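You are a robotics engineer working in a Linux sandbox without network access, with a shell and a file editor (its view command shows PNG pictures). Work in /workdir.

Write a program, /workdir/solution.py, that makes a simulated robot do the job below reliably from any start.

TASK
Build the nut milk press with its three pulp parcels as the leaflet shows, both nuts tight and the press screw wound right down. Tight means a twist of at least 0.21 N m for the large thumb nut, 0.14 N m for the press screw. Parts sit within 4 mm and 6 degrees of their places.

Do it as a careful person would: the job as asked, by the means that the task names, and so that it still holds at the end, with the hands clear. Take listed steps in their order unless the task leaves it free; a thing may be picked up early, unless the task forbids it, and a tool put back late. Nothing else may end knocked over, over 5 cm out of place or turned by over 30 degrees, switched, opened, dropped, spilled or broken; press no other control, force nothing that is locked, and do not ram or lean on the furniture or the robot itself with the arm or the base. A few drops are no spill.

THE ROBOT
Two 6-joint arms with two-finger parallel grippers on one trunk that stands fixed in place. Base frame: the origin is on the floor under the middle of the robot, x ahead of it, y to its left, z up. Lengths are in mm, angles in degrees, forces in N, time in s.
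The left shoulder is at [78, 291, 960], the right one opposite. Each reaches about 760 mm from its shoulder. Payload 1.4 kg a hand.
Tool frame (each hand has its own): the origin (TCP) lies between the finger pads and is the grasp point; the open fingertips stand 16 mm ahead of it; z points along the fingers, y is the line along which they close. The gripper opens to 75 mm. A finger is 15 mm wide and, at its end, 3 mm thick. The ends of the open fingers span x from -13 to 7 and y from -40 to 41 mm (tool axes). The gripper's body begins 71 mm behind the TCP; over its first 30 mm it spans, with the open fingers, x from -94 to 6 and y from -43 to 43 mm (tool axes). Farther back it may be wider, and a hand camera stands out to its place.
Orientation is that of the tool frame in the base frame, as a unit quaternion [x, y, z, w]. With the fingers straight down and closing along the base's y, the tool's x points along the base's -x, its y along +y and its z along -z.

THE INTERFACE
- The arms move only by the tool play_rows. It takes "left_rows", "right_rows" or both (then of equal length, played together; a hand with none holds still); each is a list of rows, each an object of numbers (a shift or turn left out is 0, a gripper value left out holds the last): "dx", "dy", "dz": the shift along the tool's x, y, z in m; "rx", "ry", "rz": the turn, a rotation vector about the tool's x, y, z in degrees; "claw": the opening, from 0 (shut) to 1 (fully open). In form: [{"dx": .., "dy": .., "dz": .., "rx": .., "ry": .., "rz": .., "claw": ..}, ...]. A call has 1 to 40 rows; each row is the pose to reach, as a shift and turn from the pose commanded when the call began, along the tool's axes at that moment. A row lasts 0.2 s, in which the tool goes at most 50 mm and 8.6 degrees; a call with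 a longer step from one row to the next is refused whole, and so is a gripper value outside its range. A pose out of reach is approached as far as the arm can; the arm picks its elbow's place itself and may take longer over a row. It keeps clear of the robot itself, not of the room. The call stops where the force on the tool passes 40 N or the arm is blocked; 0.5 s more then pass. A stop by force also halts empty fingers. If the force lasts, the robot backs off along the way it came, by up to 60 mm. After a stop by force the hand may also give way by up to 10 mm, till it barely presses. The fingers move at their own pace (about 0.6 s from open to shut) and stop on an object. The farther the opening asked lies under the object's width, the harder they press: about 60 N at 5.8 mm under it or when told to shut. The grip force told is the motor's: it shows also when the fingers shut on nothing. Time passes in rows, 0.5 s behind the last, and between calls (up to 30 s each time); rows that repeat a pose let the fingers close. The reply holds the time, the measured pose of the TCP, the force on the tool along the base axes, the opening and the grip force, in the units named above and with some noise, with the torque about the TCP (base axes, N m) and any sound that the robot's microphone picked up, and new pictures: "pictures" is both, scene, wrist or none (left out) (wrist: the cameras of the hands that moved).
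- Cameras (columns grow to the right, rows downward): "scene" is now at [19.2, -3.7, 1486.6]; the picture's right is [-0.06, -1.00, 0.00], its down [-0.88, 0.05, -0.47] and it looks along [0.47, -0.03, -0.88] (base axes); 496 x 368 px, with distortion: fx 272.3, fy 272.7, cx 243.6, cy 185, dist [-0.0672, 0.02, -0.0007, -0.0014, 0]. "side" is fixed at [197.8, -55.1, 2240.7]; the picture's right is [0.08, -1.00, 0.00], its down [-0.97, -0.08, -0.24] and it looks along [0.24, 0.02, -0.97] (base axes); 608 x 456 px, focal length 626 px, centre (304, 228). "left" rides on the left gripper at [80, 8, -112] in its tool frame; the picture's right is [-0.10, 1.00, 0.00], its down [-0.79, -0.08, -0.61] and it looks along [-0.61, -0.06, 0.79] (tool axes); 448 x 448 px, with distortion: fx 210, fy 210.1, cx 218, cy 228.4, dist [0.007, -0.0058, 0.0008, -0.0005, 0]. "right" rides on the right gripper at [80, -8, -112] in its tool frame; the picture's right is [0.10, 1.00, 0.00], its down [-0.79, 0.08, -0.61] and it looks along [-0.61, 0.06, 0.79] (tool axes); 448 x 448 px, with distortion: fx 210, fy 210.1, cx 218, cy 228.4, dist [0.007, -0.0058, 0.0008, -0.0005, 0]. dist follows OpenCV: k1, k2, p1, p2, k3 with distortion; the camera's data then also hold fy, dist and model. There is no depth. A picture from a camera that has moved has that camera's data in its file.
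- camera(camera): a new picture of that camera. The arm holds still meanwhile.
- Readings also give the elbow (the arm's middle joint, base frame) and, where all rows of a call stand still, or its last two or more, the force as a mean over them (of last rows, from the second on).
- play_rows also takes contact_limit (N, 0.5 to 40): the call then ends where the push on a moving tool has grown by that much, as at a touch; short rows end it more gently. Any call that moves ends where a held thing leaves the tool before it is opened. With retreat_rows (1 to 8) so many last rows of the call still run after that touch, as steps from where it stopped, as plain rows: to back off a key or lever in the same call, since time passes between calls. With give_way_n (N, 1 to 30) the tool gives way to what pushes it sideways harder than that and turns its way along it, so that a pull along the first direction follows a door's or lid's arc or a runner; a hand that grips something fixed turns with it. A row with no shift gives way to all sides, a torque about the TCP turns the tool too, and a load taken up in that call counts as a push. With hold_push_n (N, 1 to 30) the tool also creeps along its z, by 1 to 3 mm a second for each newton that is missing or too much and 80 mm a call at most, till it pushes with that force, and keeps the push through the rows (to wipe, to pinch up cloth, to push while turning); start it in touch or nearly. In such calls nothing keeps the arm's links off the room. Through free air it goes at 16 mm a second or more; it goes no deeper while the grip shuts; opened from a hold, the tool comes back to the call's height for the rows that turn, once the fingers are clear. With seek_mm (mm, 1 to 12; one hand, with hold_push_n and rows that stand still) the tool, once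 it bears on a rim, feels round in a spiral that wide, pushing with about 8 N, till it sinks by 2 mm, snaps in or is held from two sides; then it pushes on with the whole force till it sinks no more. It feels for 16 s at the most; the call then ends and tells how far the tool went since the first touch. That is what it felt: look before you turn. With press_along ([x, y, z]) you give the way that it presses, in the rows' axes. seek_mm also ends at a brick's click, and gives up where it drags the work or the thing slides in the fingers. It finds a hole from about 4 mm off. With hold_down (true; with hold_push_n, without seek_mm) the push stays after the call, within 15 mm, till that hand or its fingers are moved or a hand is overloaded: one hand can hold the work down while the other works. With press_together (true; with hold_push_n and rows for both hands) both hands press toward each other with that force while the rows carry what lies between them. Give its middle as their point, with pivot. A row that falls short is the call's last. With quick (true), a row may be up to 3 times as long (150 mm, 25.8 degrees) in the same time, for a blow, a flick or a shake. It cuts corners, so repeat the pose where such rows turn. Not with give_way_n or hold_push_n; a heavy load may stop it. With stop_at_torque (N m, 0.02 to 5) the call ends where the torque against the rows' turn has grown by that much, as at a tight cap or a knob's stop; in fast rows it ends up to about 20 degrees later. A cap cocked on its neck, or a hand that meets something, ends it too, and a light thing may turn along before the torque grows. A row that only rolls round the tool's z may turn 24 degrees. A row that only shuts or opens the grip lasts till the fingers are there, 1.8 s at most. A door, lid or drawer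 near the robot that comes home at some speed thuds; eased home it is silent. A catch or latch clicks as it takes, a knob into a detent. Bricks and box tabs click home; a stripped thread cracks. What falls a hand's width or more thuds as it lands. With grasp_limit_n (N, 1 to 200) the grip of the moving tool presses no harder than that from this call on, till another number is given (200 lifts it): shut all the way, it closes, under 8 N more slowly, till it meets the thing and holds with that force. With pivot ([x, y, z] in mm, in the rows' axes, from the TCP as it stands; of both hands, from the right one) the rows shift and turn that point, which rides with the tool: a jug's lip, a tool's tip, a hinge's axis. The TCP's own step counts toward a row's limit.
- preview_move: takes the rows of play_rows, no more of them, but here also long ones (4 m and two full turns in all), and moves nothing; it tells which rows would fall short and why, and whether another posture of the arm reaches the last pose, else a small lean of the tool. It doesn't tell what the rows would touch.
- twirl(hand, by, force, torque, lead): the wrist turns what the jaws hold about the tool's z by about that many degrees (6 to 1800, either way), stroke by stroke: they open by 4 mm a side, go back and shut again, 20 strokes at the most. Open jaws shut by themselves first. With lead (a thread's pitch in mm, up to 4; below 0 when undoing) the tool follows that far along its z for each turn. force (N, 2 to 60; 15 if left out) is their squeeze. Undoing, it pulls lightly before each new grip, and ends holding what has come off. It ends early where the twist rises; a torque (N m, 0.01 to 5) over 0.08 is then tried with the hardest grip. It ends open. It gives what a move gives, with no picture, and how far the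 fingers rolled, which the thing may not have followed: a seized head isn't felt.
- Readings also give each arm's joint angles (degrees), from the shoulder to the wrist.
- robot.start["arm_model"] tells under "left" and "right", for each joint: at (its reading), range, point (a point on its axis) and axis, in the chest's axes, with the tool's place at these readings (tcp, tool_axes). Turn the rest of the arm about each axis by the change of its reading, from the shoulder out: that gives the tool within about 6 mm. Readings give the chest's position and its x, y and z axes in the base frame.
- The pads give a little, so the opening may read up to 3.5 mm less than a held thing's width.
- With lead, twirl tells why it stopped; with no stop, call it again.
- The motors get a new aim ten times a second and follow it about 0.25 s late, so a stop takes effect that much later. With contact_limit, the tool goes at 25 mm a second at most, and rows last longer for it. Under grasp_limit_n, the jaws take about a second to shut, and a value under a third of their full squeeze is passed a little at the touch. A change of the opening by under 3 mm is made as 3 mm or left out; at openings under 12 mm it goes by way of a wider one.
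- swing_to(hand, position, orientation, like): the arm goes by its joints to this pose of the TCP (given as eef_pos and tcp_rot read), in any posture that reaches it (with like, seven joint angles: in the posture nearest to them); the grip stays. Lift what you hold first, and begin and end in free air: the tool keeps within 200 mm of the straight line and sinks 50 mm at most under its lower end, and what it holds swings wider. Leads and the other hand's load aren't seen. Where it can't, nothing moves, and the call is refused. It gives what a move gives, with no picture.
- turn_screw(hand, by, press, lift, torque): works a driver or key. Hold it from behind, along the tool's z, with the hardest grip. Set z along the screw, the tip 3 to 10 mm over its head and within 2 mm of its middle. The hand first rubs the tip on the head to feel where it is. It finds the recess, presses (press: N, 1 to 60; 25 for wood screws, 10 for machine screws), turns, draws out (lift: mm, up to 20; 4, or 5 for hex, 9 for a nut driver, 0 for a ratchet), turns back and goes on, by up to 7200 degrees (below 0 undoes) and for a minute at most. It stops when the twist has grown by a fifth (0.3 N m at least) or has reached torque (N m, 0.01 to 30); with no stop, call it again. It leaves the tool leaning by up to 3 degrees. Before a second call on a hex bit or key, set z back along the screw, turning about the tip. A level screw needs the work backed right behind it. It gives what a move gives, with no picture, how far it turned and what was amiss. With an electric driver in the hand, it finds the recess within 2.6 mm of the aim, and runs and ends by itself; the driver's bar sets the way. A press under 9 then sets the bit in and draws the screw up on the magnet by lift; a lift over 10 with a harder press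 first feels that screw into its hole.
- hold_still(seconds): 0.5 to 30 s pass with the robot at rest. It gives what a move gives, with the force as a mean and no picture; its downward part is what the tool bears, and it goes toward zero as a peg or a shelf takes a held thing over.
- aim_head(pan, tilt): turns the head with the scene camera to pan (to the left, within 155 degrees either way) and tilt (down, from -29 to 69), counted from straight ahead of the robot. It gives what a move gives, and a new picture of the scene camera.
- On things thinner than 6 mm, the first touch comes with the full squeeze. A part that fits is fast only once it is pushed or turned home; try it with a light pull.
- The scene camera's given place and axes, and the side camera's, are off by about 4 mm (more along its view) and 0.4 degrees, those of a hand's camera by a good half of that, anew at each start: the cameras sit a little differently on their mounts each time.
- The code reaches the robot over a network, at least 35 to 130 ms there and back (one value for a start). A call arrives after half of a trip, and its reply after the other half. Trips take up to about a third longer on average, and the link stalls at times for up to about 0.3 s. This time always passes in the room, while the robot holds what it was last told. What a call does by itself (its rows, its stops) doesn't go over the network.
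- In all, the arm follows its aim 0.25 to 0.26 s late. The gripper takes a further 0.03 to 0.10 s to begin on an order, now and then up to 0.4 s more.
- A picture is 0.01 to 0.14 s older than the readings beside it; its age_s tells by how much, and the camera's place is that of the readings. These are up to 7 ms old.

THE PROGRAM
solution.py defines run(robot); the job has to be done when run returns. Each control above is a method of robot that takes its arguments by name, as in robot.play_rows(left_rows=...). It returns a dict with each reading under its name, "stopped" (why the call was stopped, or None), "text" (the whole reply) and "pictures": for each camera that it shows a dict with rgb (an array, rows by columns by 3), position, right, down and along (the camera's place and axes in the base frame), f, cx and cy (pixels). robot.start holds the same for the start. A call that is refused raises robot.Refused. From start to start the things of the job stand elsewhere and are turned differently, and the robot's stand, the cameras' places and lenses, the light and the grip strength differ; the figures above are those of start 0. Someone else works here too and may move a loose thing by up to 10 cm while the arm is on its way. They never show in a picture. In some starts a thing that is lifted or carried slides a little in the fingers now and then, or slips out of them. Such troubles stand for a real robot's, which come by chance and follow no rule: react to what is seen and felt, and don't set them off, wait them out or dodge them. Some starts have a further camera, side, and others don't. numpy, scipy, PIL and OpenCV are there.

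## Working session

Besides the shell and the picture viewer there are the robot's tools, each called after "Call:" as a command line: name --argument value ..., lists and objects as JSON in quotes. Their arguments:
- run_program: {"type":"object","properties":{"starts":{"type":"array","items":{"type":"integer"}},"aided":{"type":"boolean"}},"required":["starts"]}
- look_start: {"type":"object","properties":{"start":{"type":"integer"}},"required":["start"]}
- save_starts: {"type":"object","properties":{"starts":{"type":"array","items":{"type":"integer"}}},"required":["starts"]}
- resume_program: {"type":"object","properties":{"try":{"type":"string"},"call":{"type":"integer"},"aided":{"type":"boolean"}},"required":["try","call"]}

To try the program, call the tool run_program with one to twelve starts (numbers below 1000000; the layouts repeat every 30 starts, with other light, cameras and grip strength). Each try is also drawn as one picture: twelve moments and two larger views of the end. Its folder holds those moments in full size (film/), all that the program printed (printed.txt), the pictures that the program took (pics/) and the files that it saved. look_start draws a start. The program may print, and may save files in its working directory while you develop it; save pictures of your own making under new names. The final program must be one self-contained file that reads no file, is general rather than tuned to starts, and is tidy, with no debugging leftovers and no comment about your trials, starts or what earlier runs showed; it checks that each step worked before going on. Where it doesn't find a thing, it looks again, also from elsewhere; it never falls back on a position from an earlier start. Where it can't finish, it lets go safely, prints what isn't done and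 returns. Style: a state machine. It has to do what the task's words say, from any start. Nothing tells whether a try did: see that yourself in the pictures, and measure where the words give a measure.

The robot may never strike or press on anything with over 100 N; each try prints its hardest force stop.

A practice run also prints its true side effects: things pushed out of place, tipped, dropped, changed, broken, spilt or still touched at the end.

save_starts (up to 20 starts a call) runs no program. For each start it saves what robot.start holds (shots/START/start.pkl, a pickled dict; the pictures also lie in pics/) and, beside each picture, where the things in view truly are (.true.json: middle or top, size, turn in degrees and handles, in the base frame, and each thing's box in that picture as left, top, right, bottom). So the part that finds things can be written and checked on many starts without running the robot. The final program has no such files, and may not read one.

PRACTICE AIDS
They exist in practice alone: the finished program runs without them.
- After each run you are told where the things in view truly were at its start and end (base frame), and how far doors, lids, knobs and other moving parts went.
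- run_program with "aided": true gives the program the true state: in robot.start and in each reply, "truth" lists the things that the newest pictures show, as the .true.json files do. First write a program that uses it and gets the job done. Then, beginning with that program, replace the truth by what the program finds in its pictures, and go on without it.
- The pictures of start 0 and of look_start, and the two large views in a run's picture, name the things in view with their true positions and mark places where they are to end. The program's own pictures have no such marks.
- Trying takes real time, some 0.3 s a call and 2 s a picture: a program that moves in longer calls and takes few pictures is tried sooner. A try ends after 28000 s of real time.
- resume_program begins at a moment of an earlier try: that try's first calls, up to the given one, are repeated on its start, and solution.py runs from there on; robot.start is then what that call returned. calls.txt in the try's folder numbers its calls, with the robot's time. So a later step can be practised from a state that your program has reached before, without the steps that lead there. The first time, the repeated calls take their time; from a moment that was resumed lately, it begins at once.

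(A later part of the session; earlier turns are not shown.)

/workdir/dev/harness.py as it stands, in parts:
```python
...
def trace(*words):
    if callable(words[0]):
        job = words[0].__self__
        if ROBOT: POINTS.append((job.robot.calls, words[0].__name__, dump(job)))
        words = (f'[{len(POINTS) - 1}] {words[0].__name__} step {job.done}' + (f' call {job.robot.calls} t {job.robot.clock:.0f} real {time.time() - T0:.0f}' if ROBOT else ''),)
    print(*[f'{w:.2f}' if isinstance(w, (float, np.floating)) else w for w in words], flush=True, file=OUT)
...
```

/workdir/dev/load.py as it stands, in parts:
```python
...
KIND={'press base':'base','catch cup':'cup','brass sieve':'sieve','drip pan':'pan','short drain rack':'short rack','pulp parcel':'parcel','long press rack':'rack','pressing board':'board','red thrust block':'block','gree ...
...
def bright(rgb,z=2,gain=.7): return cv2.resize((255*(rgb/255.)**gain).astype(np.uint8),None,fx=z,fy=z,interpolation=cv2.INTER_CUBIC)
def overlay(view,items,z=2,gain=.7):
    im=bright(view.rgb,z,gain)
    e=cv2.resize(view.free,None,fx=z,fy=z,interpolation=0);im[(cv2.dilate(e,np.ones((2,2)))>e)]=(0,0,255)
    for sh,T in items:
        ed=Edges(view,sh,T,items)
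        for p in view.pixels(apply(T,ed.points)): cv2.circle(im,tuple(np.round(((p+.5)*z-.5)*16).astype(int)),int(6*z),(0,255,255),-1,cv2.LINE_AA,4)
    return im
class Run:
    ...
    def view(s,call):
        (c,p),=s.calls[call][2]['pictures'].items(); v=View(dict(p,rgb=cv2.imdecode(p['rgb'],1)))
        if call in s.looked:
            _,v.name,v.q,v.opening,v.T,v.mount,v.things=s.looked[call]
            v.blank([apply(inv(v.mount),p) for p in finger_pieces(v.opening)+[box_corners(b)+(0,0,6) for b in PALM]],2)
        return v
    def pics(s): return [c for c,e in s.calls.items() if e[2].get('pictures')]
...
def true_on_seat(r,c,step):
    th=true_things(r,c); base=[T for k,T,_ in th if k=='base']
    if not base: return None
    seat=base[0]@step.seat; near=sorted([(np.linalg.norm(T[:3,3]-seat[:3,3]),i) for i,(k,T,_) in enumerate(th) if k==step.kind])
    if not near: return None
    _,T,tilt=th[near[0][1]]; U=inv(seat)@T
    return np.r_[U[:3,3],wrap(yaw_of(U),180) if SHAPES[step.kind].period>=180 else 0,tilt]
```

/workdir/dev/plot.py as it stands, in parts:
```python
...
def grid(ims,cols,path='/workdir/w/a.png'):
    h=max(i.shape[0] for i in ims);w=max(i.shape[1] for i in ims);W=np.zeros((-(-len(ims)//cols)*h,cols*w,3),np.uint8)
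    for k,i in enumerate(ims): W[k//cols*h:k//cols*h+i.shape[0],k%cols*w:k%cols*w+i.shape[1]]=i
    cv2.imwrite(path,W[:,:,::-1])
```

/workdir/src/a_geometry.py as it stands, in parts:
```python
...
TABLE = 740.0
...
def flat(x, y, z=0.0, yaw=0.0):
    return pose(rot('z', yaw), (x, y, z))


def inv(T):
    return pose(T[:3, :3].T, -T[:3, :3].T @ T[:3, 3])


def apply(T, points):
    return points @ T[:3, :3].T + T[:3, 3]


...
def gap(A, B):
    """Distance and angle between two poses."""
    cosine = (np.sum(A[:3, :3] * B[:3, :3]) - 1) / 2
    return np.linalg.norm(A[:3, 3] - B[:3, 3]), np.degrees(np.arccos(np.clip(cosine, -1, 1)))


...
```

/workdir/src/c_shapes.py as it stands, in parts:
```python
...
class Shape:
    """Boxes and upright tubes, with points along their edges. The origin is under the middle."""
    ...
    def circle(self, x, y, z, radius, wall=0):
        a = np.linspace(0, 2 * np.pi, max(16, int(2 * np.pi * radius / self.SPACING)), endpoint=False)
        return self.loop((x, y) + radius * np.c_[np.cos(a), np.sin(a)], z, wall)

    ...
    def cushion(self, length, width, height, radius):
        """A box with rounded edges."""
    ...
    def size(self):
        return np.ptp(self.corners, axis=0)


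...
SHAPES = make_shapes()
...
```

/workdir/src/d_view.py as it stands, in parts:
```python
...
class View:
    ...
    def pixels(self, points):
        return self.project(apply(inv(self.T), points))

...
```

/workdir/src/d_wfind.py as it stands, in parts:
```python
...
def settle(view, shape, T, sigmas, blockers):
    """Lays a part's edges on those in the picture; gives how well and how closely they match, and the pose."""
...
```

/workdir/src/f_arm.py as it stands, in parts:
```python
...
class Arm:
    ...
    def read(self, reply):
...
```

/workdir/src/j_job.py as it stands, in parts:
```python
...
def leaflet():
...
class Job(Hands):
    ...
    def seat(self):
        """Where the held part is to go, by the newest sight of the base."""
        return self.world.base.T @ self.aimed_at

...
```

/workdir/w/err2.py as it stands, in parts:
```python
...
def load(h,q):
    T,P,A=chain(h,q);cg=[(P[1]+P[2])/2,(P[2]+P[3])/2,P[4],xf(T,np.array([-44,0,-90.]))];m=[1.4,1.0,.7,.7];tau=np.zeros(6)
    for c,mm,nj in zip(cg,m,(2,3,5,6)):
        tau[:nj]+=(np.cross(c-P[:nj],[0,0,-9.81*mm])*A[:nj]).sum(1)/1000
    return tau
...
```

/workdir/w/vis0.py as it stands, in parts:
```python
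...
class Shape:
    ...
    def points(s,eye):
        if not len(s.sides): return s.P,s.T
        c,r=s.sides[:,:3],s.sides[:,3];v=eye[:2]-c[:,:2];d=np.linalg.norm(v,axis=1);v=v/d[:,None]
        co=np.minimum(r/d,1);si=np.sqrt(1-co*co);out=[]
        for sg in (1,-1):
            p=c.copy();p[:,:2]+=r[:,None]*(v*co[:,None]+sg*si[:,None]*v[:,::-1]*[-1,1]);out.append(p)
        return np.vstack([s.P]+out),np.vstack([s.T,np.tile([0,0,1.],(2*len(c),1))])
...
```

```bash
cd /workdir && sed -n 95,213p src/c_shapes.py; cat src/d_view.py
```

```text
        hidden = np.zeros(len(points), bool)
        for box in self.boxes:
            a, b = (box[:, 0] + skin - eye) / rays, (box[:, 1] - skin - eye) / rays
            hidden |= np.maximum(np.minimum(a, b).max(1), 0) < np.minimum(np.maximum(a, b).min(1), 1)
        for x, y, inner, outer, low, high in self.tubes:
            a, b = (low + skin - eye[2]) / rays[:, 2], (high - skin - eye[2]) / rays[:, 2]
            first, last = np.maximum(np.minimum(a, b), 0), np.minimum(np.maximum(a, b), 1)
            off, run = eye[:2] - (x, y), rays[:, :2]
            nearest = np.clip(-(run @ off) / (run ** 2).sum(1), first, last)
            r = [np.linalg.norm(off + t[:, None] * run, axis=1) for t in (nearest, first, last)]
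            hidden |= (first < last) & (r[0] < outer - skin) & (np.maximum(r[1], r[2]) > inner + skin * (inner > 0))
        return hidden

    def pieces(self, T):
        """The corners of its boxes and tubes, when it stands at T."""
        rim = np.array([(np.cos(a), np.sin(a), 0) for a in np.arange(16) * np.pi / 8])
        tubes = [np.vstack([rim * outer + (x, y, z) for z in (low, high)]) for x, y, _, outer, low, high in self.tubes]
        return [apply(T, corners) for corners in [box_corners(box) for box in self.boxes] + tubes]

    def footprint(self, T):
        return cv2.convexHull(np.float32(np.vstack(self.pieces(T))[:, :2]))[:, 0]

    @cached_property
    def outline(self):
        """Points round its footprint, as complex numbers."""
        corners = self.footprint(np.eye(4)) @ (1, 1j)
        return np.concatenate([np.linspace(a, b, int(abs(b - a) / 20) + 1, endpoint=False) for a, b in zip(corners, np.roll(corners, 1))])

    @cached_property
    def corners(self):
        return np.vstack(self.pieces(np.eye(4)))

    @cached_property
    def surface(self):
        """Points spread over its edges."""
        return np.vstack([self.points[::2], self.curves[:, 0] + self.curves[:, 2] + self.curves[:, 3]])

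    @cached_property
    def size(self):
        return np.ptp(self.corners, axis=0)


POST_X, POST_Y, RING_Y = 97.0, 28.0, -61.8
SHOULDER_Z, STUD_Z = 178.0, 212.0


def make_shapes():
    base = Shape(360).box(0, 240, 195, 0, 13.6).box(POST_Y, 158, 112, 13.6, 67.5)
    base.tube(0, RING_Y, 28.2, 31.2, 13.6, 19.4, foot=False).circle(0, RING_Y, 13.6, 28.2, wall=6)
    base.tubes += [(i * x, POST_Y + j * y, 0, 2.5, 67.5, 74) for x, y in ((74, 30), (50, 52)) for i in (-1, 1) for j in (-1, 1)]
    rack, short = Shape().box(0, 226, 56, 0, 8), Shape().box(0, 128, 56, 0, 10)
    board = Shape().box(0, 226, 56, 0, 11.5).tube(0, 0, 20.5, 23.3, 11.5, 16, foot=False)
    bar = Shape().box(0, 232, 34, 0, 14).circle(0, 0, 14, 10.6).circle(0, 0, 14, 6.4)
    for x in (-POST_X, POST_X):
        base.tube(x, POST_Y, 0, 7.3, 13.6, SHOULDER_Z, foot=False).tube(x, POST_Y, 0, 3.7, SHOULDER_Z, STUD_Z - 0.5, foot=False)
        rack.circle(x, 0, 8, 8.4)
        board.circle(x, 0, 11.5, 8.4)
        bar.circle(x, 0, 14, 4.6)
    for y in (-17.1, -5.7, 5.7, 17.1):
        rack.line((-78, y, 8), (78, y, 8), spacing=9)
        short.line((-64, y, 10), (64, y, 10), spacing=9)
    pan = Shape(360).solid(-70, 70, -48, 48, 0, 2).solid(-70, 70, 46, 48, 0, 17).solid(-10, 10, -84, -48, 0, 2)
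    for side in (-1, 1):
        for inset in (0, 2):
            x, y = side * (70 - inset), 48 - inset
            pan.path([(side * 10, -y), (x, -y), (x, y), (0, y)], 17)
            pan.line((side * (10 - inset), -48, 10.5), (side * (10 - inset), -84, 10.5))
        pan.path([(0, -84), (side * 10, -84), (side * 10, -48), (side * 70, -48), (side * 70, 48), (0, 48)], 0, 9)
        pan.solid(*sorted((side * 68, side * 70)), -48, 48, 0, 17).solid(*sorted((side * 10, side * 70)), -48, -46, 0, 17)
        pan.solid(*sorted((side * 8, side * 10)), -84, -48, 0, 10.5)
    screw = Shape(60, skin=2.7).tube(0, 0, 0, 4.8, 0, 40, top=False)
    screw.tubes.append((0, 0, 0, 24, 37.5, 55))
    for z in (53, 40):
        screw.loop([(22.7 + 1.3 * np.cos(6 * a)) * np.array([np.cos(a), np.sin(a)]) for a in np.arange(48) * np.pi / 24], z, 53 - z)
    return {
        'base': base, 'pan': pan, 'rack': rack, 'short rack': short, 'board': board, 'bar': bar, 'screw': screw,
        'parcel': Shape(skin=2).cushion(99.4, 51.4, 16, 4.2),
        'block': Shape(0).tube(0, 0, 0, 18, 0, 16),
        'cup': Shape(0).tube(0, 0, 25.3, 27.6, 0, 36, foot=False).circle(0, 0, 2, 22.9),
        'sieve': Shape(0).tube(0, 0, 25.4, 28.6, 12, 24).tube(0, 0, 22, 24.6, 0, 12, foot=False, top=False).circle(0, 0, 1.5, 16.3),
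        'collar': Shape(0).tube(0, 0, 4.2, 11, 0, 8, foot=False),
        'nut': Shape(0).tube(0, 0, 4.2, 14.5, 5.8, 15).tube(0, 0, 0, 7, 0, 5.8, foot=False, top=False),
        'holder': Shape(0).tube(0, 0, 6.5, 19, 0, 24),
    }


SHAPES = make_shapes()

# Cross-sections of a finger, from its tip back: z, least x, greatest x, thickness.
FINGER = np.array([[16, -5.8, 5.7, 2.8], [-3, -21.5, 5, 6.6], [-11, -26, 5.3, 8.2], [-25, -35.1, 6, 12.8],
                   [-41, -60, 7, 20], [-52, -94, 7, 27], [-68, -94, 7, 28]])
# Least and greatest x, y and z of the rails and of the motor behind them.
PALM = np.array([[[-94, 8], [-47, 47], [-102, -67]], [[-75, -14], [-31, 31], [-200, -102]]], float)


def finger_pieces(opening):
    """The corners of the convex pieces that make up both fingers."""
    return [np.array([(x, side * (opening / 2 + y), z) for z, x0, x1, thick in FINGER[i:i + 2] for x in (x0, x1) for y in (0, thick)])
            for side in (-1, 1) for i in range(len(FINGER) - 1)]


def finger_outline(opening):
    """The edges that the hand's own camera sees of the open fingers."""
    shape, seen = Shape(), FINGER - (2, 0, 0, 0)
    for side in (-1, 1):
        inner = [(x0, side * opening / 2, z) for z, x0, _, _ in seen[:4]]
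        outer = [(x1, side * (opening / 2 + thick), z) for z, _, x1, thick in seen[:5]]
        corners = inner[::-1] + [(seen[0, 2], side * opening / 2, seen[0, 0])] + outer
        for a, b in zip(corners, corners[1:]):
            shape.line(a, b)
    return shape


def box_corners(box):
    return np.array([(x, y, z) for x in box[0] for y in box[1] for z in box[2]])


def camera_mount(side):
    return pose(rot('z', 90 + 5.62 * side) @ rot('x', -37.67), (79.6, 8.0 * side, -112.0))


# ------------------------------------------------------------------ pictures

class View:
    """A picture, its lens and the pose of the camera that took it."""

    def __init__(self, picture):
        self.rgb = picture['rgb']
        self.focal = np.array([picture['f'], picture.get('fy', picture['f'])])
        self.centre = np.array([picture['cx'], picture['cy']])
        self.lens = np.array(picture.get('dist', np.zeros(5)), float)
        u, _, v = np.linalg.svd(np.array([picture['right'], picture['down'], picture['along']]).T)
        self.T = pose(u @ v, picture['position'])
        self.smooth = cv2.GaussianBlur(self.rgb.astype(np.float32), (0, 0), 0.7)
        self.free = np.pad(np.ones(np.subtract(self.rgb.shape[:2], 4), np.uint8), 2)

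    def project(self, points):
        """Pixels of points given in the camera's frame."""
        z = np.maximum(points[:, 2], 1.0)
        x, y = points[:, 0] / z, points[:, 1] / z
        r = np.minimum(x * x + y * y, 3)
        k1, k2, p1, p2, _ = self.lens
        k = 1 + r * (k1 + r * k2)
        return np.c_[x * k + 2 * p1 * x * y + p2 * (r + 2 * x * x),
                     y * k + p1 * (r + 2 * y * y) + 2 * p2 * x * y] * self.focal + self.centre

    def pixels(self, points):
        return self.project(apply(inv(self.T), points))

    def blank(self, pieces, margin):
        """Marks the convex pieces, given in the camera's frame, as hiding the scene."""
        mask = np.zeros_like(self.free)
        for corners in pieces:
            if (corners[:, 2] > 0).any():
                uv = np.clip(self.project(corners), -4000, 4000)
                cv2.fillConvexPoly(mask, cv2.convexHull(np.round(uv).astype(np.int32)), 1)
        self.free[cv2.dilate(mask, np.ones((2 * margin + 1,) * 2)) > 0] = 0

    def shows(self, uv):
        i = np.clip(np.round(uv), 0, np.array(self.free.shape[::-1]) - 1).astype(int)
        return self.free[i[..., 1], i[..., 0]] > 0

    def colours(self, uv):
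        uv = uv.astype(np.float32)
        return cv2.remap(self.smooth, uv[..., 0], uv[..., 1], cv2.INTER_LINEAR, borderMode=cv2.BORDER_REPLICATE)

    def edges_across(self, uv, normals, reach, masked=True):
        """Offsets and strengths (0 to 1) of the edges met along each normal, in steps of half a pixel."""
        steps = np.arange(-reach - 1, reach + 1.01, 0.5)
        line = uv[:, None] + steps[None, :, None] * normals[:, None]
        along = (normals[:, ::-1] * (-1, 1))[:, None]
        profile = sum(self.colours(line + k * along) for k in (-1, 0, 1)) / 3
        slope = np.linalg.norm(profile[:, 2:] - profile[:, :-2], axis=2)
        before, here, after = slope[:, :-2], slope[:, 1:-1], slope[:, 2:]
        peak = (here > before) & (here >= after)
        if masked:
            peak &= self.shows(line[:, 2:-2])
        offsets = steps[2:-2] + 0.25 * np.clip((before - after) / np.minimum(before + after - 2 * here, -1e-6), -1, 1)
        faint = 0.36 * (profile[:, 2:-2].mean(2) + 10)
        return offsets, peak * here ** 2 / (here ** 2 + faint)


class Edges:
    """The edge points of one shape that a view should show."""

    def __init__(self, view, shape, T, blockers=(), masked=True):
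        self.view, self.masked = view, masked
        local = inv(view.T) @ T
        points, tangents, walls = shape.edges(inv(local)[:3, 3])
        seen = apply(local, points)
        uv = view.project(seen)
        step = view.project(apply(local, points + 0.5 * tangents)) - uv
        length = np.linalg.norm(step, axis=1)
        scale = view.focal[0] / np.maximum(seen[:, 2], 1)
        self.scale = np.median(scale)
        keep = (seen[:, 2] > 25) & (length > 0.12 * scale) & (view.shows(uv) | (not masked))
        rise = view.project(seen + np.outer(walls, local[:3, 2])) - uv
        keep &= (walls == 0) | (np.abs(rise[:, 0] * step[:, 1] - rise[:, 1] * step[:, 0]) > 4.5 * length)
        keep &= np.arange(len(points)) % max(1, min(int(1.3 / self.scale), len(points) // 60)) == 0
        index = np.nonzero(keep)[0]
        for other, U in blockers:
            if len(index):
                index = index[~other.hides(apply(inv(U), view.T[:3, 3]), apply(inv(U) @ T, points[index]))]
        self.index, self.points = index, points[index]
        self.normals = (step[index] / length[index, None])[:, ::-1] * (-1, 1)

    def __len__(self):
        return len(self.index)

    def linearise(self, local):
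        """Pixels at this pose in the camera's frame, and how twists of the camera and of the shape move them."""
        seen = apply(local, self.points)
        n, z = self.normals * self.view.focal, seen[:, 2]
        pull = np.c_[n, -(n * seen[:, :2]).sum(1) / z] / z[:, None]
        own = pull @ local[:3, :3]
        return (self.view.project(seen), -np.c_[pull, np.radians(np.cross(seen, pull))],
                np.c_[own, np.radians(np.cross(self.points, own))])

    def match(self, uv, spread):
        """For each point, the offset to the picture's edge and the trust in it."""
        offsets, strength = self.view.edges_across(uv, self.normals, int(2.5 * spread) + 1, self.masked)
        weight = strength * np.exp(-0.5 * (offsets / spread) ** 2)
        total = weight.sum(1)
        return (weight * offsets).sum(1) / (total + 1e-9), total / (total + 0.15)


def best_shift(view, uv, normals, moves, covariance):
    """Grid search over the three directions that are least known, for the twist that lays points on edges."""
    values, vectors = np.linalg.eigh(covariance)
    root = vectors * np.sqrt(np.maximum(values, 0))
    _, sizes, turn = np.linalg.svd(moves @ root, full_matrices=False)
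    sizes = sizes[:3] / np.sqrt(len(uv))
    if sizes[0] < 0.7:
        return np.zeros(len(covariance))
    step = max(0.8, (np.prod(np.maximum(5 * sizes, 1)) / 6000) ** (1 / 3))
    grid = np.array(np.meshgrid(*[np.arange(-int(2.6 * s / step), int(2.6 * s / step) + 1) * step / max(s, 1e-6)
                                  for s in sizes])).reshape(3, -1).T
    twists = grid @ (root @ turn[:3].T).T
    some = slice(None, None, len(uv) // 400 + 1)
    shifts = twists @ moves[some].T
    reach = int(min(np.abs(shifts).max(), 70)) + 3
    _, strength = view.edges_across(uv[some], normals[some], reach)
    width = 2 * max(step, 1.0)
    nearness = cv2.dilate(strength.astype(np.float32), np.ones((1, 2 * int(width / 2) + 1)))
    nearness = cv2.GaussianBlur(nearness, (2 * int(2 * width) + 1, 1), width * 0.6)
    columns = np.clip(np.round(2 * (shifts + reach)), 0, nearness.shape[1] - 1).astype(int)
    score = nearness[np.arange(len(nearness)), columns].mean(1)
    return twists[np.argmax(score - 0.006 * (grid ** 2).sum(1))]


def locate(view, standing, covariance):
    """The twist of the camera that lays the edges of standing things, given with their poses, on those in the picture."""
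    def lines(turn):
        parts = [edges.linearise(inv(view.T @ twist(turn)) @ T) for edges, T in standing]
        return [part[0] for part in parts], np.vstack([part[1] for part in parts])

    found, normals = [], np.vstack([edges.normals for edges, _ in standing])
    for widening in (1, 4, 12, 30):
        uv, moves = lines(np.zeros(6))
        turn = best_shift(view, np.vstack(uv), normals, moves, covariance * widening)
        for spread in (4, 3, 2, 1.5, 1.2):
            uv, moves = lines(turn)
            offsets, trust = np.hstack([edges.match(each, spread) for (edges, _), each in zip(standing, uv)])
            weighted = moves.T * trust / spread ** 2
            turn = np.linalg.solve(np.linalg.inv(covariance * widening) + weighted @ moves, weighted @ (offsets + moves @ turn))
        found.append((trust.mean() - 0.002 * widening, turn))
        if trust.mean() > 0.76:
            break
    return max(found, key=lambda each: each[0])[1]
```

```bash
cd /workdir && cat > dev/x.py <<'EOF'
exec(open('/workdir/dev/load.py').read())
steps=leaflet(); ims=[]
for st,c,k in ((102,633,4),(108,484,4),(108,687,8),(113,621,6)):
    r=Run(f'021_start{st}'); c=[p for p in r.pics() if p<=c+1][-1]; v=r.view(c)
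    base=[t[1] for t in v.things if t[0]=='base'][0]; off=true_on_seat(r,c,steps[k]); T=base@steps[k].seat@flat(*off[:2])
    im=bright(v.rgb,4,1)
    for z in (0,8,16):
        for p in v.pixels(apply(T,np.array([(x,y,z) for x in (-50,50) for y in (-26,0,26)],float))): cv2.circle(im,tuple(np.int32((p+.5)*4)),2,(255,0,0) if z==16 else (0,160,255),-1)
    u=np.int32(v.pixels(apply(T,np.array([[0,0,8.]])))[0]*4); ims.append(np.ascontiguousarray(im[max(0,u[1]-200):max(0,u[1]-200)+400,u[0]-380:u[0]+380]))
grid(ims,2)
EOF
python dev/x.py
```

```text
(no output)
```

View /workdir/w/a.png

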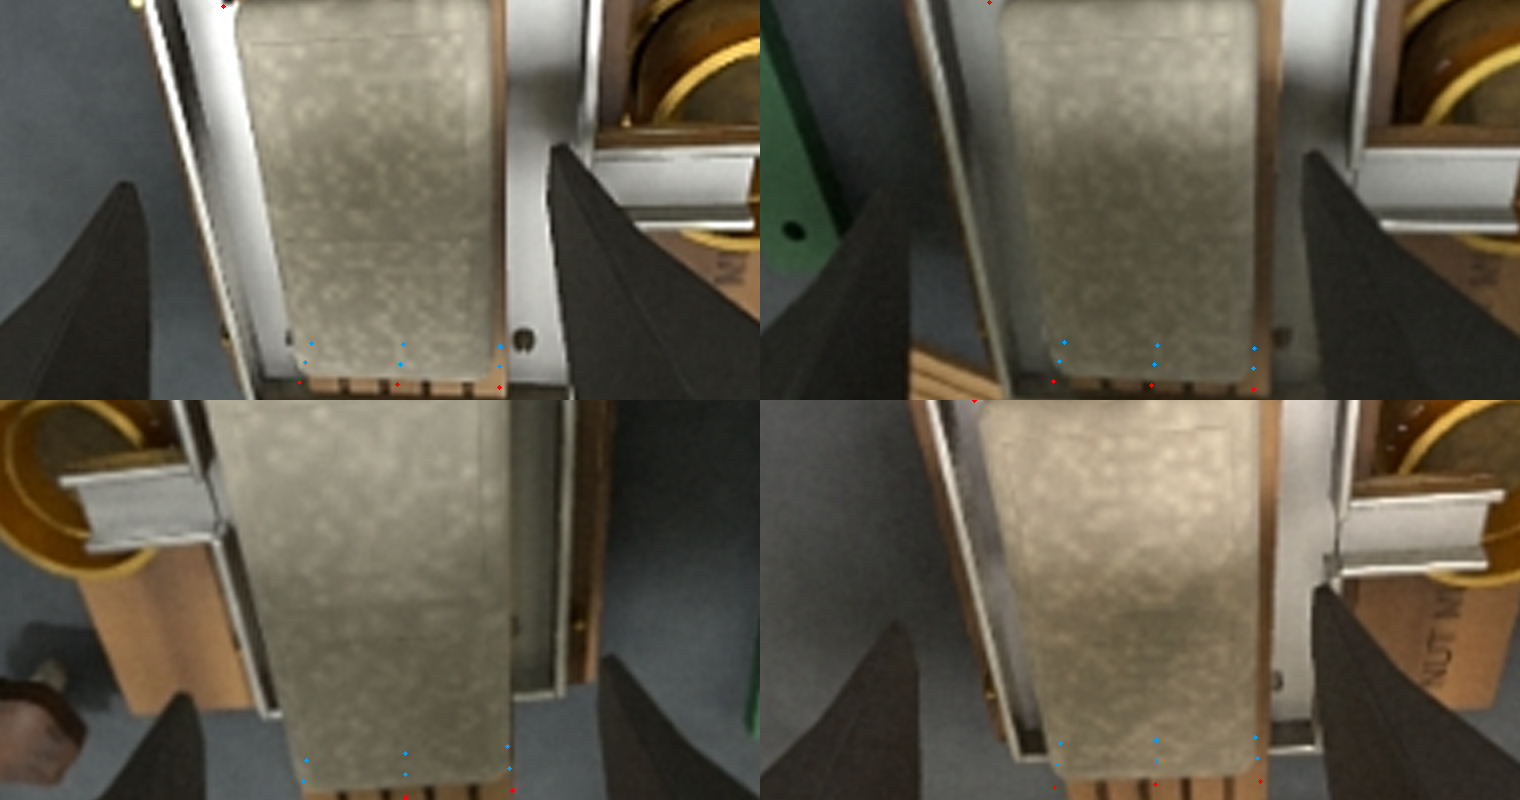

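```bash
cd /workdir && sed -n 20,94p src/c_shapes.py | grep -n -A22 "def cushion\|def edges" | head -70; cat > dev/x.py <<'EOF'
exec(open('/workdir/dev/load.py').read())
steps=leaflet(); ims=[]
for st,c,k in ((102,633,4),(108,484,4),(108,687,8)):
    r=Run(f'021_start{st}'); c=[p for p in r.pics() if p<=c+1][-1]; v=r.view(c)
    base=[t[1] for t in v.things if t[0]=='base'][0]; off=true_on_seat(r,c,steps[k]); T=base@steps[k].seat@flat(*off[:2])
    items=[(SHAPES[t[0]],t[1]) for t in v.things if not(t[0]=='parcel' and gap(t[1],T)[0]<12)]+[(SHAPES['parcel'],T)]
    ims.append(np.ascontiguousarray(overlay(v,items,2.4,1)[0:800,250:830]))
grid(ims,3)
EOF
python dev/x.py
```

```text
41:    def cushion(self, length, width, height, radius):
42-        """A box with rounded edges."""
43-        half, middle = np.diag([length, width, height]) / 2 - radius * np.eye(3), np.array([0, 0, height / 2])
44-        for axis, first, second in ((0, 1, 2), (1, 2, 0), (2, 0, 1)):
45-            for i, j in ((-1, -1), (-1, 1), (1, -1), (1, 1)):
46-                corner = middle + i * half[first] + j * half[second]
47-                self.rounded(corner - half[axis], corner + half[axis], i * radius * np.eye(3)[first], j * radius * np.eye(3)[second])
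48-        return self.solid(-length / 2, length / 2, -width / 2, width / 2, 0, height)
49-
50-    def tube(self, x, y, inner, outer, low, high, foot=True, top=True):
51-        for radius, z, drawn in ((outer, high, top), (inner, high, top and inner), (outer, low, foot)):
52-            if drawn:
53-                self.circle(x, y, z, radius, high - z)
54-        for i, j in ((-1, -1), (-1, 1), (1, -1), (1, 1)) if high - low > 5 else ():
55-            self.rounded((x, y, low), (x, y, high), (i * outer, 0, 0), (0, j * outer, 0))
56-        self.tubes.append((x, y, inner, outer, low, high))
57-        return self
58-
59:    def edges(self, eye):
60-        """Edge points, their directions and walls, with the outlines of the rounded parts as seen from eye."""
61-        middle, axis, first, second = self.curves.transpose(1, 0, 2)
62-        square = (first ** 2).sum(1)
63-        a, b = (((eye - middle) * radius).sum(1) / square for radius in (first, second))
64-        outlines, directions = [], []
65-        for side in (-1, 1):
66-            angle = np.arctan2(b, a) + side * np.arccos(np.minimum(1 / np.hypot(a, b), 1))
67-            on_arc = angle % (2 * np.pi) < np.pi / 2
68-            outlines.append((middle + np.cos(angle)[:, None] * first + np.sin(angle)[:, None] * second)[on_arc])
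69-            directions.append(axis[on_arc])
70-        points = np.vstack([self.points] + outlines)
71-        return points, np.vstack([self.tangents] + directions), np.pad(self.walls, (0, len(points) - len(self.walls)))
72-
73-    def hides(self, eye, points):
74-        skin, rays = self.skin, points - eye
75-        rays[np.abs(rays) < 1e-9] = 1e-9
```

View /workdir/w/a.png

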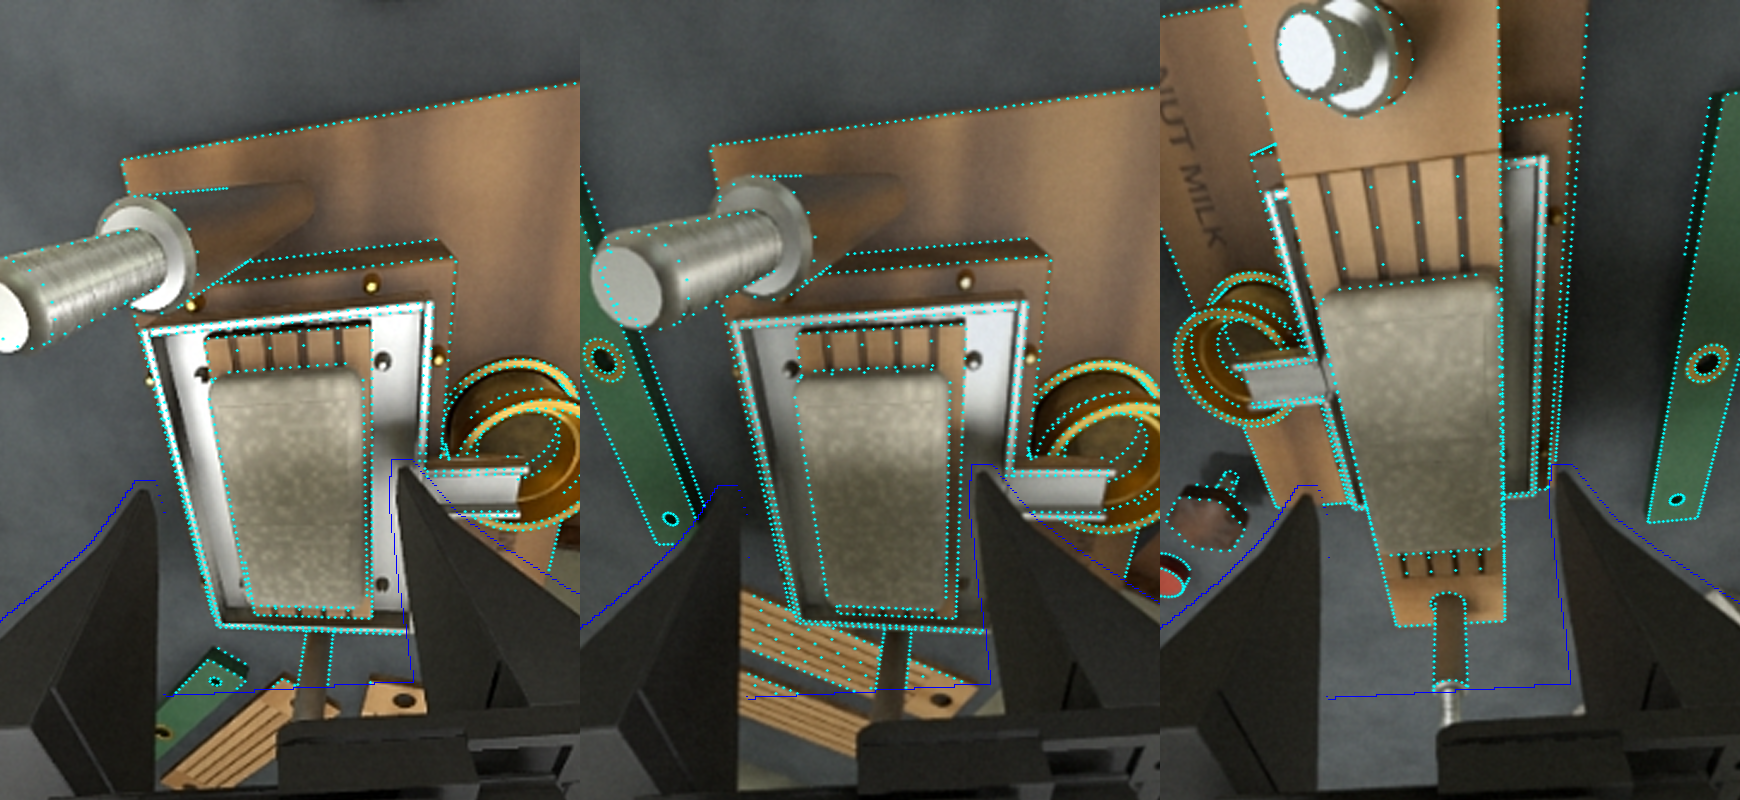

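```bash
cd /workdir && cat src/e_world.py | sed -n 1,208p; cat > dev/held.py <<'EOF'
exec(open('/workdir/dev/load.py').read())
steps=leaflet()
for d in sorted(glob.glob(f'/workdir/runs/{sys.argv[1]}_*')):
    r=Run(d.split('/')[-1]); import re
    for m in re.finditer(r'\[(\d+)\] fit step (\d+) call (\d+)',open(d+'/trace.txt').read()):
        if m[2] in sys.argv[2:]:
            i,step=int(m[1]),steps[int(m[2])]; out=[]
            for c in [c for c in r.pics() if r.points[i][0]<c<=r.points[i+1][0]+2 and c in r.looked][-3:]:
                things=r.looked[c][6]; base=[t[1] for t in things if t[0]=='base'][0]; seat=base@step.seat
                T=min([t[1] for t in things if t[0]==step.kind],key=lambda T:gap(T,seat)[0]); h=step.kind!='pan' and SHAPES[step.kind].size[2]/2
                U=inv(seat)@T@flat(0,0,h); b=[t for t in r.calls[c][2]['truth'] if t['name']=='press base']
                if not b: continue
                S=flat(*b[0]['centre'][:2],TABLE,b[0]['yaw'])@step.seat
                t=min([t for t in r.calls[c][2]['truth'] if KIND[t['name']]==step.kind],key=lambda t:np.linalg.norm(t['centre']-S[:3,3]))
                out.append(f"e{np.round(U[:3,3]-(0,0,h),1)} {np.round(np.degrees(U[:2,2])).astype(int)} t{np.round(apply(inv(S),np.array(t['centre']))-(0,0,h),1)} {t['tilt']}")
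            print(d[-3:],m[2],' | '.join(out))
EOF
python dev/held.py 021 4 6 8 | sed 's/  */ /g; s/\[ /[/g'
```

```text
# ------------------------------------------------------------------ what is known of the scene

LYING = np.array([1.0, 1.0, 0.02, 0.01, 0.01, 1.0])        # how a thing on the table may be off, per mm or degree


class Thing:
    """A part. T is its pose in the room, or in the tool's frame while an arm holds it."""

    def __init__(self, kind, T, slots):
        self.kind, self.shape, self.T, self.slots = kind, SHAPES[kind], T, slots
        self.arm = None
        self.lost = False              # it is not where it was last seen
        self.fitted = False            # it has its place on the press
        self.quality = None            # how well its edges matched in the newest picture; None if not in view

    @property
    def place(self):
        return self.arm.pose @ self.T if self.arm else self.T


class World:
    """One Kalman filter over the poses of all things and the errors of the arms, fed with edges in pictures."""
    POINTS_PER_THING = 40

    def __init__(self):
        self.things, self.table = [], None
        self.near_edge, self.wall, self.leaflet = None, 720.0, []
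        self.cov = np.zeros((0, 0))

    def allot(self, sigmas):
        n = len(self.cov)
        self.cov = np.pad(self.cov, (0, len(sigmas)))
        slots = slice(n, n + len(sigmas))
        self.forget(slots, sigmas)
        return slots

    def forget(self, slots, sigmas):
        self.cov[slots] = self.cov[:, slots] = 0
        self.cov[slots, slots] = np.diag(np.square(sigmas))

    def add(self, kind, T, doubt):
        thing = Thing(kind, T, self.allot(np.ones(6)))
        self.things.append(thing)
        self.put(thing, T, LYING * doubt)
        return thing

    def put(self, thing, T, sigmas, arm=None):
        thing.T, thing.arm, thing.lost = T, arm, False
        self.forget(thing.slots, np.multiply(sigmas, [1, 1, 1, 1, 1, 1 if thing.shape.period else 1e-3]))

    def doubt(self, things, sigmas, frame=None):
        """Allows for a shift and turn that these things have made together, in this frame or in that of the first."""
        spread = np.zeros((len(self.cov), 6))
        for thing in things:
            link = inv(thing.T) @ (things[0].T if frame is None else frame)
            for k in range(6):
                spread[thing.slots, k] = untwist(link @ twist(np.eye(6)[k] * 0.01) @ inv(link)) * 100 * sigmas[k]
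        self.cov += spread @ spread.T

    def of_kind(self, kind):
        return [thing for thing in self.things if thing.kind == kind]

    @property
    def known(self):
        return [thing for thing in self.things if not thing.lost]

    def missing(self, kind):
        return LOOKS[kind].count - sum(thing.kind == kind for thing in self.known)

    @property
    def base(self):
        return self.of_kind('base')[0]

    @property
    def press(self):
        return [self.base] + [thing for thing in self.things if thing.fitted]

    def search(self, view, head=False):
        """Looks in a picture for the things that are lost or not yet found."""
        if not any(map(self.missing, LOOKS)):
            return
        chart = Chart(view, self.table)
        if not chart.usable:
            return
        if self.table is None:
            self.table, self.leaflet = chart.table()
            top = Chart.GRID[self.table.ravel()]
            self.near_edge, self.wall = top[:, 0].min(), top[:, 1].max() + 4
        for oblong in (True, False):
            blockers, found = [(thing.shape, thing.place) for thing in self.known], []
            taken = [piece for shape, T in blockers for piece in shape.pieces(T)]
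            for kind, look in LOOKS.items():
                former = [thing.T for thing in self.of_kind(kind) if thing.lost and not thing.fitted]
                for score, T in chart.candidates(kind, self.table, taken, former) if self.missing(kind) and bool(look.width) == oblong else ():
                    yaws = {'base': (0, 90, 180, 270), 'pan': (0, 180), 'screw': (0, 15, 30, 45)}.get(kind, (0,)) if score > 0.35 else ()
                    sigmas = LYING * [5, 5, 0.5, 1, 1, 3] * (1.8 if kind == 'base' else 1)
                    found += [(score * quality ** 2, kind, U) for quality, _, U in
                              (settle(view, SHAPES[kind], T @ flat(0, 0, 0, yaw), sigmas, blockers) for yaw in yaws)]
            for merit, kind, T in sorted(found, key=lambda each: -each[0]):
                if merit > (0.3 if kind == 'collar' else 0.25) and self.missing(kind) and self.vacant(kind, T):
                    self.found(kind, T, 9 if head else 5)

    def trim_table(self):
        """The floor may look like the table: keeps to where the things show that there is table."""
        self.near_edge = max(self.near_edge, min(thing.shape.footprint(thing.T)[:, 0].min() for thing in self.things) - 28)
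        self.table &= (Chart.GRID[:, 0] >= self.near_edge).reshape(Chart.CELLS)

    def best_fit(self, view, thing, starts, sigmas):
        """Fits a thing afresh from each of these poses; gives the quality, closeness and pose of the closest fit."""
        blockers = [(other.shape, other.place) for other in self.known if other is not thing]
        return max((settle(view, thing.shape, T, sigmas, blockers) for T in starts), key=lambda fit: fit[1])

    def found(self, kind, T, slack):
        """Enters a find. One that is within slack of where a lost thing was only confirms that."""
        lost = [thing for thing in self.of_kind(kind) if thing.lost]
        thing = min(lost, key=lambda thing: gap(thing.T, T)[0]) if lost else self.add(kind, T, 1)
        turn = wrap(yaw_of(T) - yaw_of(thing.T), thing.shape.period) if thing.shape.period else 0
        if not lost or gap(thing.T, T)[0] > slack or abs(turn) > slack * 0.7:
            self.move(thing, flat(*T[:2, 3], TABLE, yaw_of(thing.T) + turn), slack * 0.45)
        thing.lost = thing.fitted = False

    def move(self, thing, T, doubt):
        """Sets a thing anew on the table; the base takes the fitted parts along."""
        group, motion = self.press if thing.kind == 'base' else [thing], T @ inv(thing.T)
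        for each in group:
            self.put(each, motion @ each.T, LYING * 0.4)
        self.doubt(group, LYING * [doubt, doubt, 1, 1, 1, doubt / 2 * bool(thing.shape.period)])

    def vacant(self, kind, T):
        outline = SHAPES[kind].footprint(T)
        return all(cv2.intersectConvexConvex(outline, thing.shape.footprint(thing.T))[0] < 0.15 * cv2.contourArea(outline)
                   for thing in self.known if not (thing.arm or thing.fitted) and {kind, thing.kind} != {'screw', 'holder'})

    def correct(self, change, arm):
        for thing in self.things:
            thing.T = thing.T @ twist(change[thing.slots])
        for each in arm.both:
            each.errors += change[each.slots]

    def edges(self, view, arm, things):
        places = {thing: view.T @ inv(arm.mount) @ thing.T if thing.arm is arm else thing.place for thing in self.known}
        blockers = [(thing.shape, T) for thing, T in places.items()]
        found = {}
        for thing in things:
            edges = Edges(view, thing.shape, places[thing], blockers)
            if len(edges) >= np.clip(thing.shape.size[0] / 6 * min(1, edges.scale), 8, 30) and thing.shape.size[0] * edges.scale > 9:
                found[thing] = edges
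        return found

    def observe(self, view, arm, q):
        """Fits all things in a picture that the arm's camera took at the joint angles q."""
        for thing in self.things:
            thing.quality = None
            if not thing.arm:
                self.cov[thing.slots, thing.slots] += np.diag(np.square(LYING * [0.1, 0.1, 1, 1, 1, 0.04]))
        arm.age_errors(q)
        camera = np.zeros((6, len(self.cov)))
        camera[:, arm.slots] = arm.camera_derivatives(q)
        things = [thing for thing in self.known if thing.arm in (None, arm)]
        total = np.zeros(len(self.cov))

        def step(change):
            self.correct(change, arm)
            total[:] += change
            view.T = arm.true_pose(q) @ arm.mount

        def rows(thing, edges):
            uv, by_camera, by_thing = edges.linearise(inv(arm.mount if thing.arm else view.T) @ thing.T)
            moves = (by_camera * (not thing.arm)) @ camera
            moves[:, thing.slots] = by_thing
            return uv, moves

        step(total * 0)
        seen = self.edges(view, arm, things)
        standing = [(edges, thing.T) for thing, edges in seen.items() if not thing.arm]
        if standing:
            spread = camera @ self.cov @ camera.T
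            turn = locate(view, standing, spread + np.diag([1, 1, 1, 0.02, 0.02, 0.02]))
            if turn @ np.linalg.solve(spread, turn) > 25:
                arm.doubt()
            step(self.cov @ camera.T @ np.linalg.solve(camera @ self.cov @ camera.T, turn))
        for spread in (2.2, None, 2, 1.4, 1.1, 0.9, 0.8, 0.8):
            if spread in (2.2, None, 1.4):
                seen = self.edges(view, arm, things)
            if spread is None:
                for thing, edges in seen.items():
                    uv, moves = rows(thing, edges)
                    own, shift = self.cov[thing.slots, thing.slots], np.zeros(len(total))
                    if thing.arm or not thing.fitted:
                        shift[thing.slots] = best_shift(view, uv, edges.normals, moves[:, thing.slots], own * 0.6)
                        step(shift)
                continue
            info, pull = np.zeros_like(self.cov), np.zeros(len(total))
            for thing, edges in seen.items():
                uv, moves = rows(thing, edges)
                offsets, trust = edges.match(uv, spread)
                thing.quality = trust.mean()
                noise = (0.55 / edges.scale) ** 2 + (0.3 * edges.scale) ** 2 + (0.4 * spread) ** 2
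                share = min(1, self.POINTS_PER_THING * np.sqrt(thing.shape.size[0] / 100) / len(edges))
                weights = trust * share * np.clip((thing.quality - 0.45) / 0.17, 0, 1) / noise
                used = np.r_[arm.slots, thing.slots]
                info[np.ix_(used, used)] += moves[:, used].T @ (moves[:, used] * weights[:, None])
                pull += moves.T @ (weights * offsets)
            after = np.linalg.solve(np.eye(len(total)) + self.cov @ info, self.cov)
            step(after @ (pull + info @ total) - total)
        self.cov = (after + after.T) / 2
102 4 e[-0. 2.1 8. ] [1 -10] t[3.4 -0.1 12. ] 11 | e[0.5 -0.4 1.1] [1 -9] t[4. -2.3 5. ] 10 | e[0.4 -0.1 -0.2] [0 0] t[4.2 -1.3 0. ] 0
102 6 e[-0.1 1.8 5.2] [0 -1] t[3.6 0.8 8. ] 2 | e[0.1 -0.5 -1.7] [0 1] t[4.2 -1.3 1. ] 1 | e[0.2 -0.9 0.5] [-3 0] t[4.2 -1.3 0. ] 0
102 8 e[-1. 1.1 7.3] [0 0] t[3.2 -1.1 -24. ] 0 | e[0.5 -0.8 -1.2] [0 2] t[2. -1.9 1. ] 2 | e[0.3 -0.9 0.7] [-2 0] t[2. -1.9 0. ] 0
105 4 e[-0.1 2.3 9.6] [1 -10] t[2. 0.9 13. ] 11 | e[0.1 -0.6 0.7] [1 -8] t[1.8 -2.1 4. ] 9 | e[0.2 -0.5 1. ] [1 0] t[2.9 -1.1 0. ] 0
105 6 e[-0.8 1.3 5.1] [1 0] t[1. 0. 8.] 1 | e[0.4 -0.9 -2.1] [1 1] t[1.9 -1.1 1. ] 1 | e[0.7 -0.6 0.8] [-3 0] t[1.8 -2.1 0. ] 0
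105 8 e[0.4 1.1 5.9] [0 0] t[1. 0. 7.] 1 | e[-0.6 -0.6 -1. ] [0 2] t[-0.1 -0.9 0. ] 1 | e[-1.6 -0.7 0.3] [-2 0] t[-0.1 -0.9 0. ] 0
108 4 e[-0. 3.1 10.5] [0 -10] t[2.5 2.4 13. ] 11 | e[-0.3 0.3 2.3] [0 -9] t[2. -0.8 5. ] 10 | e[-0.7 0.7 -0.3] [-2 0] t[2.5 0.1 0. ] 0
108 6 e[0.2 1.3 6.3] [-1 0] t[-0.2 1.5 8. ] 0 | e[-0.2 -0.9 -1.6] [-1 1] t[-0.2 -0.7 0. ] 1 | e[0.6 -0.6 0.2] [2 0] t[-0.2 -0.7 0. ] 0
108 8 e[0.2 1. 4. ] [-1 0] t[-1.5 1.1 7. ] 2 | e[-0.1 -0.1 -2.2] [-2 1] t[-1.1 -0.2 0. ] 2 | e[-0.1 0. 0.7] [2 1] t[-1.1 -0.2 0. ] 0
109 4 e[-1.1 3. 9.8] [1 -10] t[1.1 1.4 4. ] 10 | e[0.9 3.2 8.9] [1 -10] t[3.3 2. 3. ] 10 | e[-0.1 3.8 -0.3] [-2 0] t[3.5 2.9 0. ] 0
111 4 e[-0. -2.1 8.9] [0 10] t[-1.8 -1.5 11. ] 10 | e[0.1 0.9 1.6] [-1 9] t[-1.9 1.7 4. ] 9 | e[0.9 0.8 1.1] [0 0] t[-2.2 0.7 0. ] 0
111 6 e[-0.2 -0.8 4.2] [0 0] t[1.4 -1.4 6. ] 1 | e[-0.1 0.9 -1.6] [0 -1] t[2. 0.6 0. ] 1 | e[-0.5 0.7 0.5] [-2 0] t[2. 0.6 0. ] 0
111 8 e[-0.4 -0.9 4. ] [0 0] t[1.4 -1.4 5. ] 2 | e[-0.1 0. -0.9] [0 -1] t[1.7 -0.4 0. ] 2 | e[-0.4 -0.1 0.9] [-2 0] t[1.7 -0.4 0. ] 0
112 4 e[-0.3 2.7 8.8] [1 -10] t[1.1 1.1 11. ] 11 | e[-0.3 0.1 1.4] [2 -9] t[1.8 -1. 4. ] 10 | e[-0.7 0.6 0.3] [0 0] t[1.9 0. 0. ] 0
112 6 e[-0.1 1.1 4.2] [1 1] t[1.9 0. -24. ] 0 | e[-0.1 -1.3 -3.1] [1 2] t[1.6 -2. 0. ] 1 | e[-0. -1.1 -0.5] [-2 0] t[1.8 -1. 0. ] 0
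112 8 e[-0.1 0.9 4.9] [0 0] t[1.9 0. 8. ] 2 | e[-0.1 -0.6 -1.9] [0 2] t[1.8 -1. 1. ] 2 | e[0.2 -0.8 0.2] [-2 0] t[1.8 -1. 0. ] 0
112 8 e[-0.3 1.2 8.2] [-2 -1] t[-0.8 2.4 4. ] 4 | e[-1.7 0.6 4. ] [-2 0] t[0.2 2.3 -1. ] 0 | e[-0.6 2.2 0.8] [0 0] t[0.2 2.3 0. ] 0
113 4 e[-1.5 3.1 9.3] [-3 -10] t[2. 0.6 13. ] 13 | e[0.4 0.9 2.9] [-2 -9] t[4.3 -1.1 7. ] 11 | e[1.9 0.8 -0.7] [-2 0] t[5.3 -1. 0. ] 0
113 6 e[-0.4 1.7 6.2] [0 0] t[4.3 -1.1 -24. ] 0 | e[-0.2 0.7 1.9] [0 1] t[4.3 -1.1 -24. ] 0 | e[3.4 1.3 -0.8] [-2 0] t[7.1 0.3 0. ] 0
113 6 e[-0.6 1.7 5.4] [0 0] t[-0.9 0.1 8. ] 4 | e[-0.9 0.6 0.4] [0 1] t[-0.8 -0.8 3. ] 4 | e[-2.9 0.2 -0.6] [-1 0] t[-0.8 -0.8 0. ] 0
113 8 e[-0.7 0.5 1.9] [1 0] t[0.2 -0.7 2. ] 2 | e[-0.1 -0. -0.5] [0 1] t[1.3 -1.6 0. ] 1 | e[0.6 0. -0.4] [1 0] t[1.2 -0.6 0. ] 0
```

```bash
cd /workdir && grep -A22 "^def settle" src/d_wfind.py; cat > dev/t_parcel.py <<'EOF'
exec(open('/workdir/dev/load.py').read())
import re
steps=leaflet(); data=[]
for d in sorted(glob.glob(f'/workdir/runs/021_*')):
    r=Run(d.split('/')[-1])
    for m in re.finditer(r'\[(\d+)\] fit step (\d+) call (\d+)',open(d+'/trace.txt').read()):
        if m[2] in '468':
            i,step=int(m[1]),steps[int(m[2])]
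            for c in [c for c in r.pics() if r.points[i][0]<c<=r.points[i+1][0]+2 and c in r.looked][-2:]:
                things=r.looked[c][6]; base=[t[1] for t in things if t[0]=='base'][0]; seat=base@step.seat
                me=min([t for t in things if t[0]==step.kind],key=lambda t:gap(t[1],seat)[0]); b=[t for t in r.calls[c][2]['truth'] if t['name']=='press base']
                S=flat(*b[0]['centre'][:2],TABLE,b[0]['yaw'])@step.seat
                t=min([t for t in r.calls[c][2]['truth'] if KIND[t['name']]==step.kind],key=lambda t:np.linalg.norm(t['centre']-S[:3,3]))
                true=apply(inv(S),np.array(t['centre']))
                if true[2]>0: data.append((r.view(c),me,[(SHAPES[t[0]],t[1]) for t in things if t is not me],seat,true))
for L,W,H,R in ((99.4,51.4,16,4.2),(99.4,50.6,16,4.2),(99.4,49.8,16,4.2),(98,50.6,16,4.2),(100,52,16,6),(100,52,16,7.5),(99.4,51.4,15,4.2)):
    sh=Shape(skin=2).cushion(L,W,H,R); res={0:[],1:[]}
    for v,me,bl,seat,true in data:
        q,cl,T=settle(v,sh,me[1],(3,3,3,1,3,2),bl); s=np.sign(apply(inv(seat),v.T[:3,3])[0]); U=inv(seat)@T
        res[int(me[3])].append(np.r_[(apply(U,np.array([0,0,8.]))-true)*(s,1,1),np.degrees(U[0,2])*s,q,cl])
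    print(L,W,H,R,*[f"{['lying','held'][k]} {np.mean(res[k],0).round(2)} sd {np.std(res[k],0)[:4].round(1)}" for k in res])
EOF
python dev/t_parcel.py | sed 's/  */ /g'
```

```text
def settle(view, shape, T, sigmas, blockers):
    """Lays a part's edges on those in the picture; gives how well and how closely they match, and the pose."""
    prior = np.diag(np.square(np.multiply(sigmas, [1, 1, 1, 1, 1, 1 if shape.period else 1e-3])))
    for spread in (None, 1.6, 1.2, 0.9, 0.8):
        edges = Edges(view, shape, T, [(shape, T)] + blockers)
        if len(edges) < 8:
            return 0, 0, T
        uv, _, moves = edges.linearise(inv(view.T) @ T)
        if spread is None:
            T = T @ twist(best_shift(view, uv, edges.normals, moves, prior))
        else:
            offsets, trust = edges.match(uv, spread)
            T = T @ twist(np.linalg.solve(np.linalg.inv(prior) + moves.T @ (moves * trust[:, None]), moves.T @ (trust * offsets)))
    return trust.mean(), np.mean(trust * np.exp(-offsets ** 2)), T
99.4 51.4 16 4.2 lying [-1.97 0.55 0.74 -1.91 0.83 0.74] sd [1.2 0.5 0.8 1.8] held [-1.87 0.75 -2.12 0.36 0.8 0.71] sd [1.4 1. 2.3 1.1]
99.4 50.6 16 4.2 lying [-1.83 0.43 2.71 -3.24 0.82 0.71] sd [3. 0.4 0.9 1.6] held [-1.3 0.63 -0.93 -0.44 0.8 0.72] sd [1.2 0.8 2.1 1.1]
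99.4 49.8 16 4.2 lying [-1.99 0.23 4.31 -4.16 0.8 0.68] sd [3.8 0.6 1. 1.5] held [-1.08 0.73 -0.28 -0.71 0.79 0.69] sd [1.9 0.6 1.4 1.8]
98 50.6 16 4.2 lying [-1.28 0.42 2.92 -2.25 0.82 0.73] sd [3. 0.4 0.9 1.5] held [-1.44 0.61 -0.68 -0.26 0.79 0.7 ] sd [1.7 0.7 1.9 1.9]
100 52 16 6 lying [-1.88 0.64 0.82 -1.26 0.83 0.76] sd [1.1 0.6 1. 1.6] held [-2.62 0.83 -1.85 -0.04 0.81 0.72] sd [1.7 1. 2.1 1.6]
100 52 16 7.5 lying [-1.44 0.6 2.42 0.38 0.84 0.78] sd [1.1 0.6 1. 1.8] held [-1.88 0.72 -0.71 0.28 0.8 0.72] sd [1.5 0.9 2.2 1.6]
99.4 51.4 15 4.2 lying [-1.79 0.57 1.73 -1.95 0.83 0.75] sd [1. 0.5 1.1 1.4] held [-2.04 0.74 -1.35 0.22 0.8 0.72] sd [1.3 0.9 2. 1.4]
```

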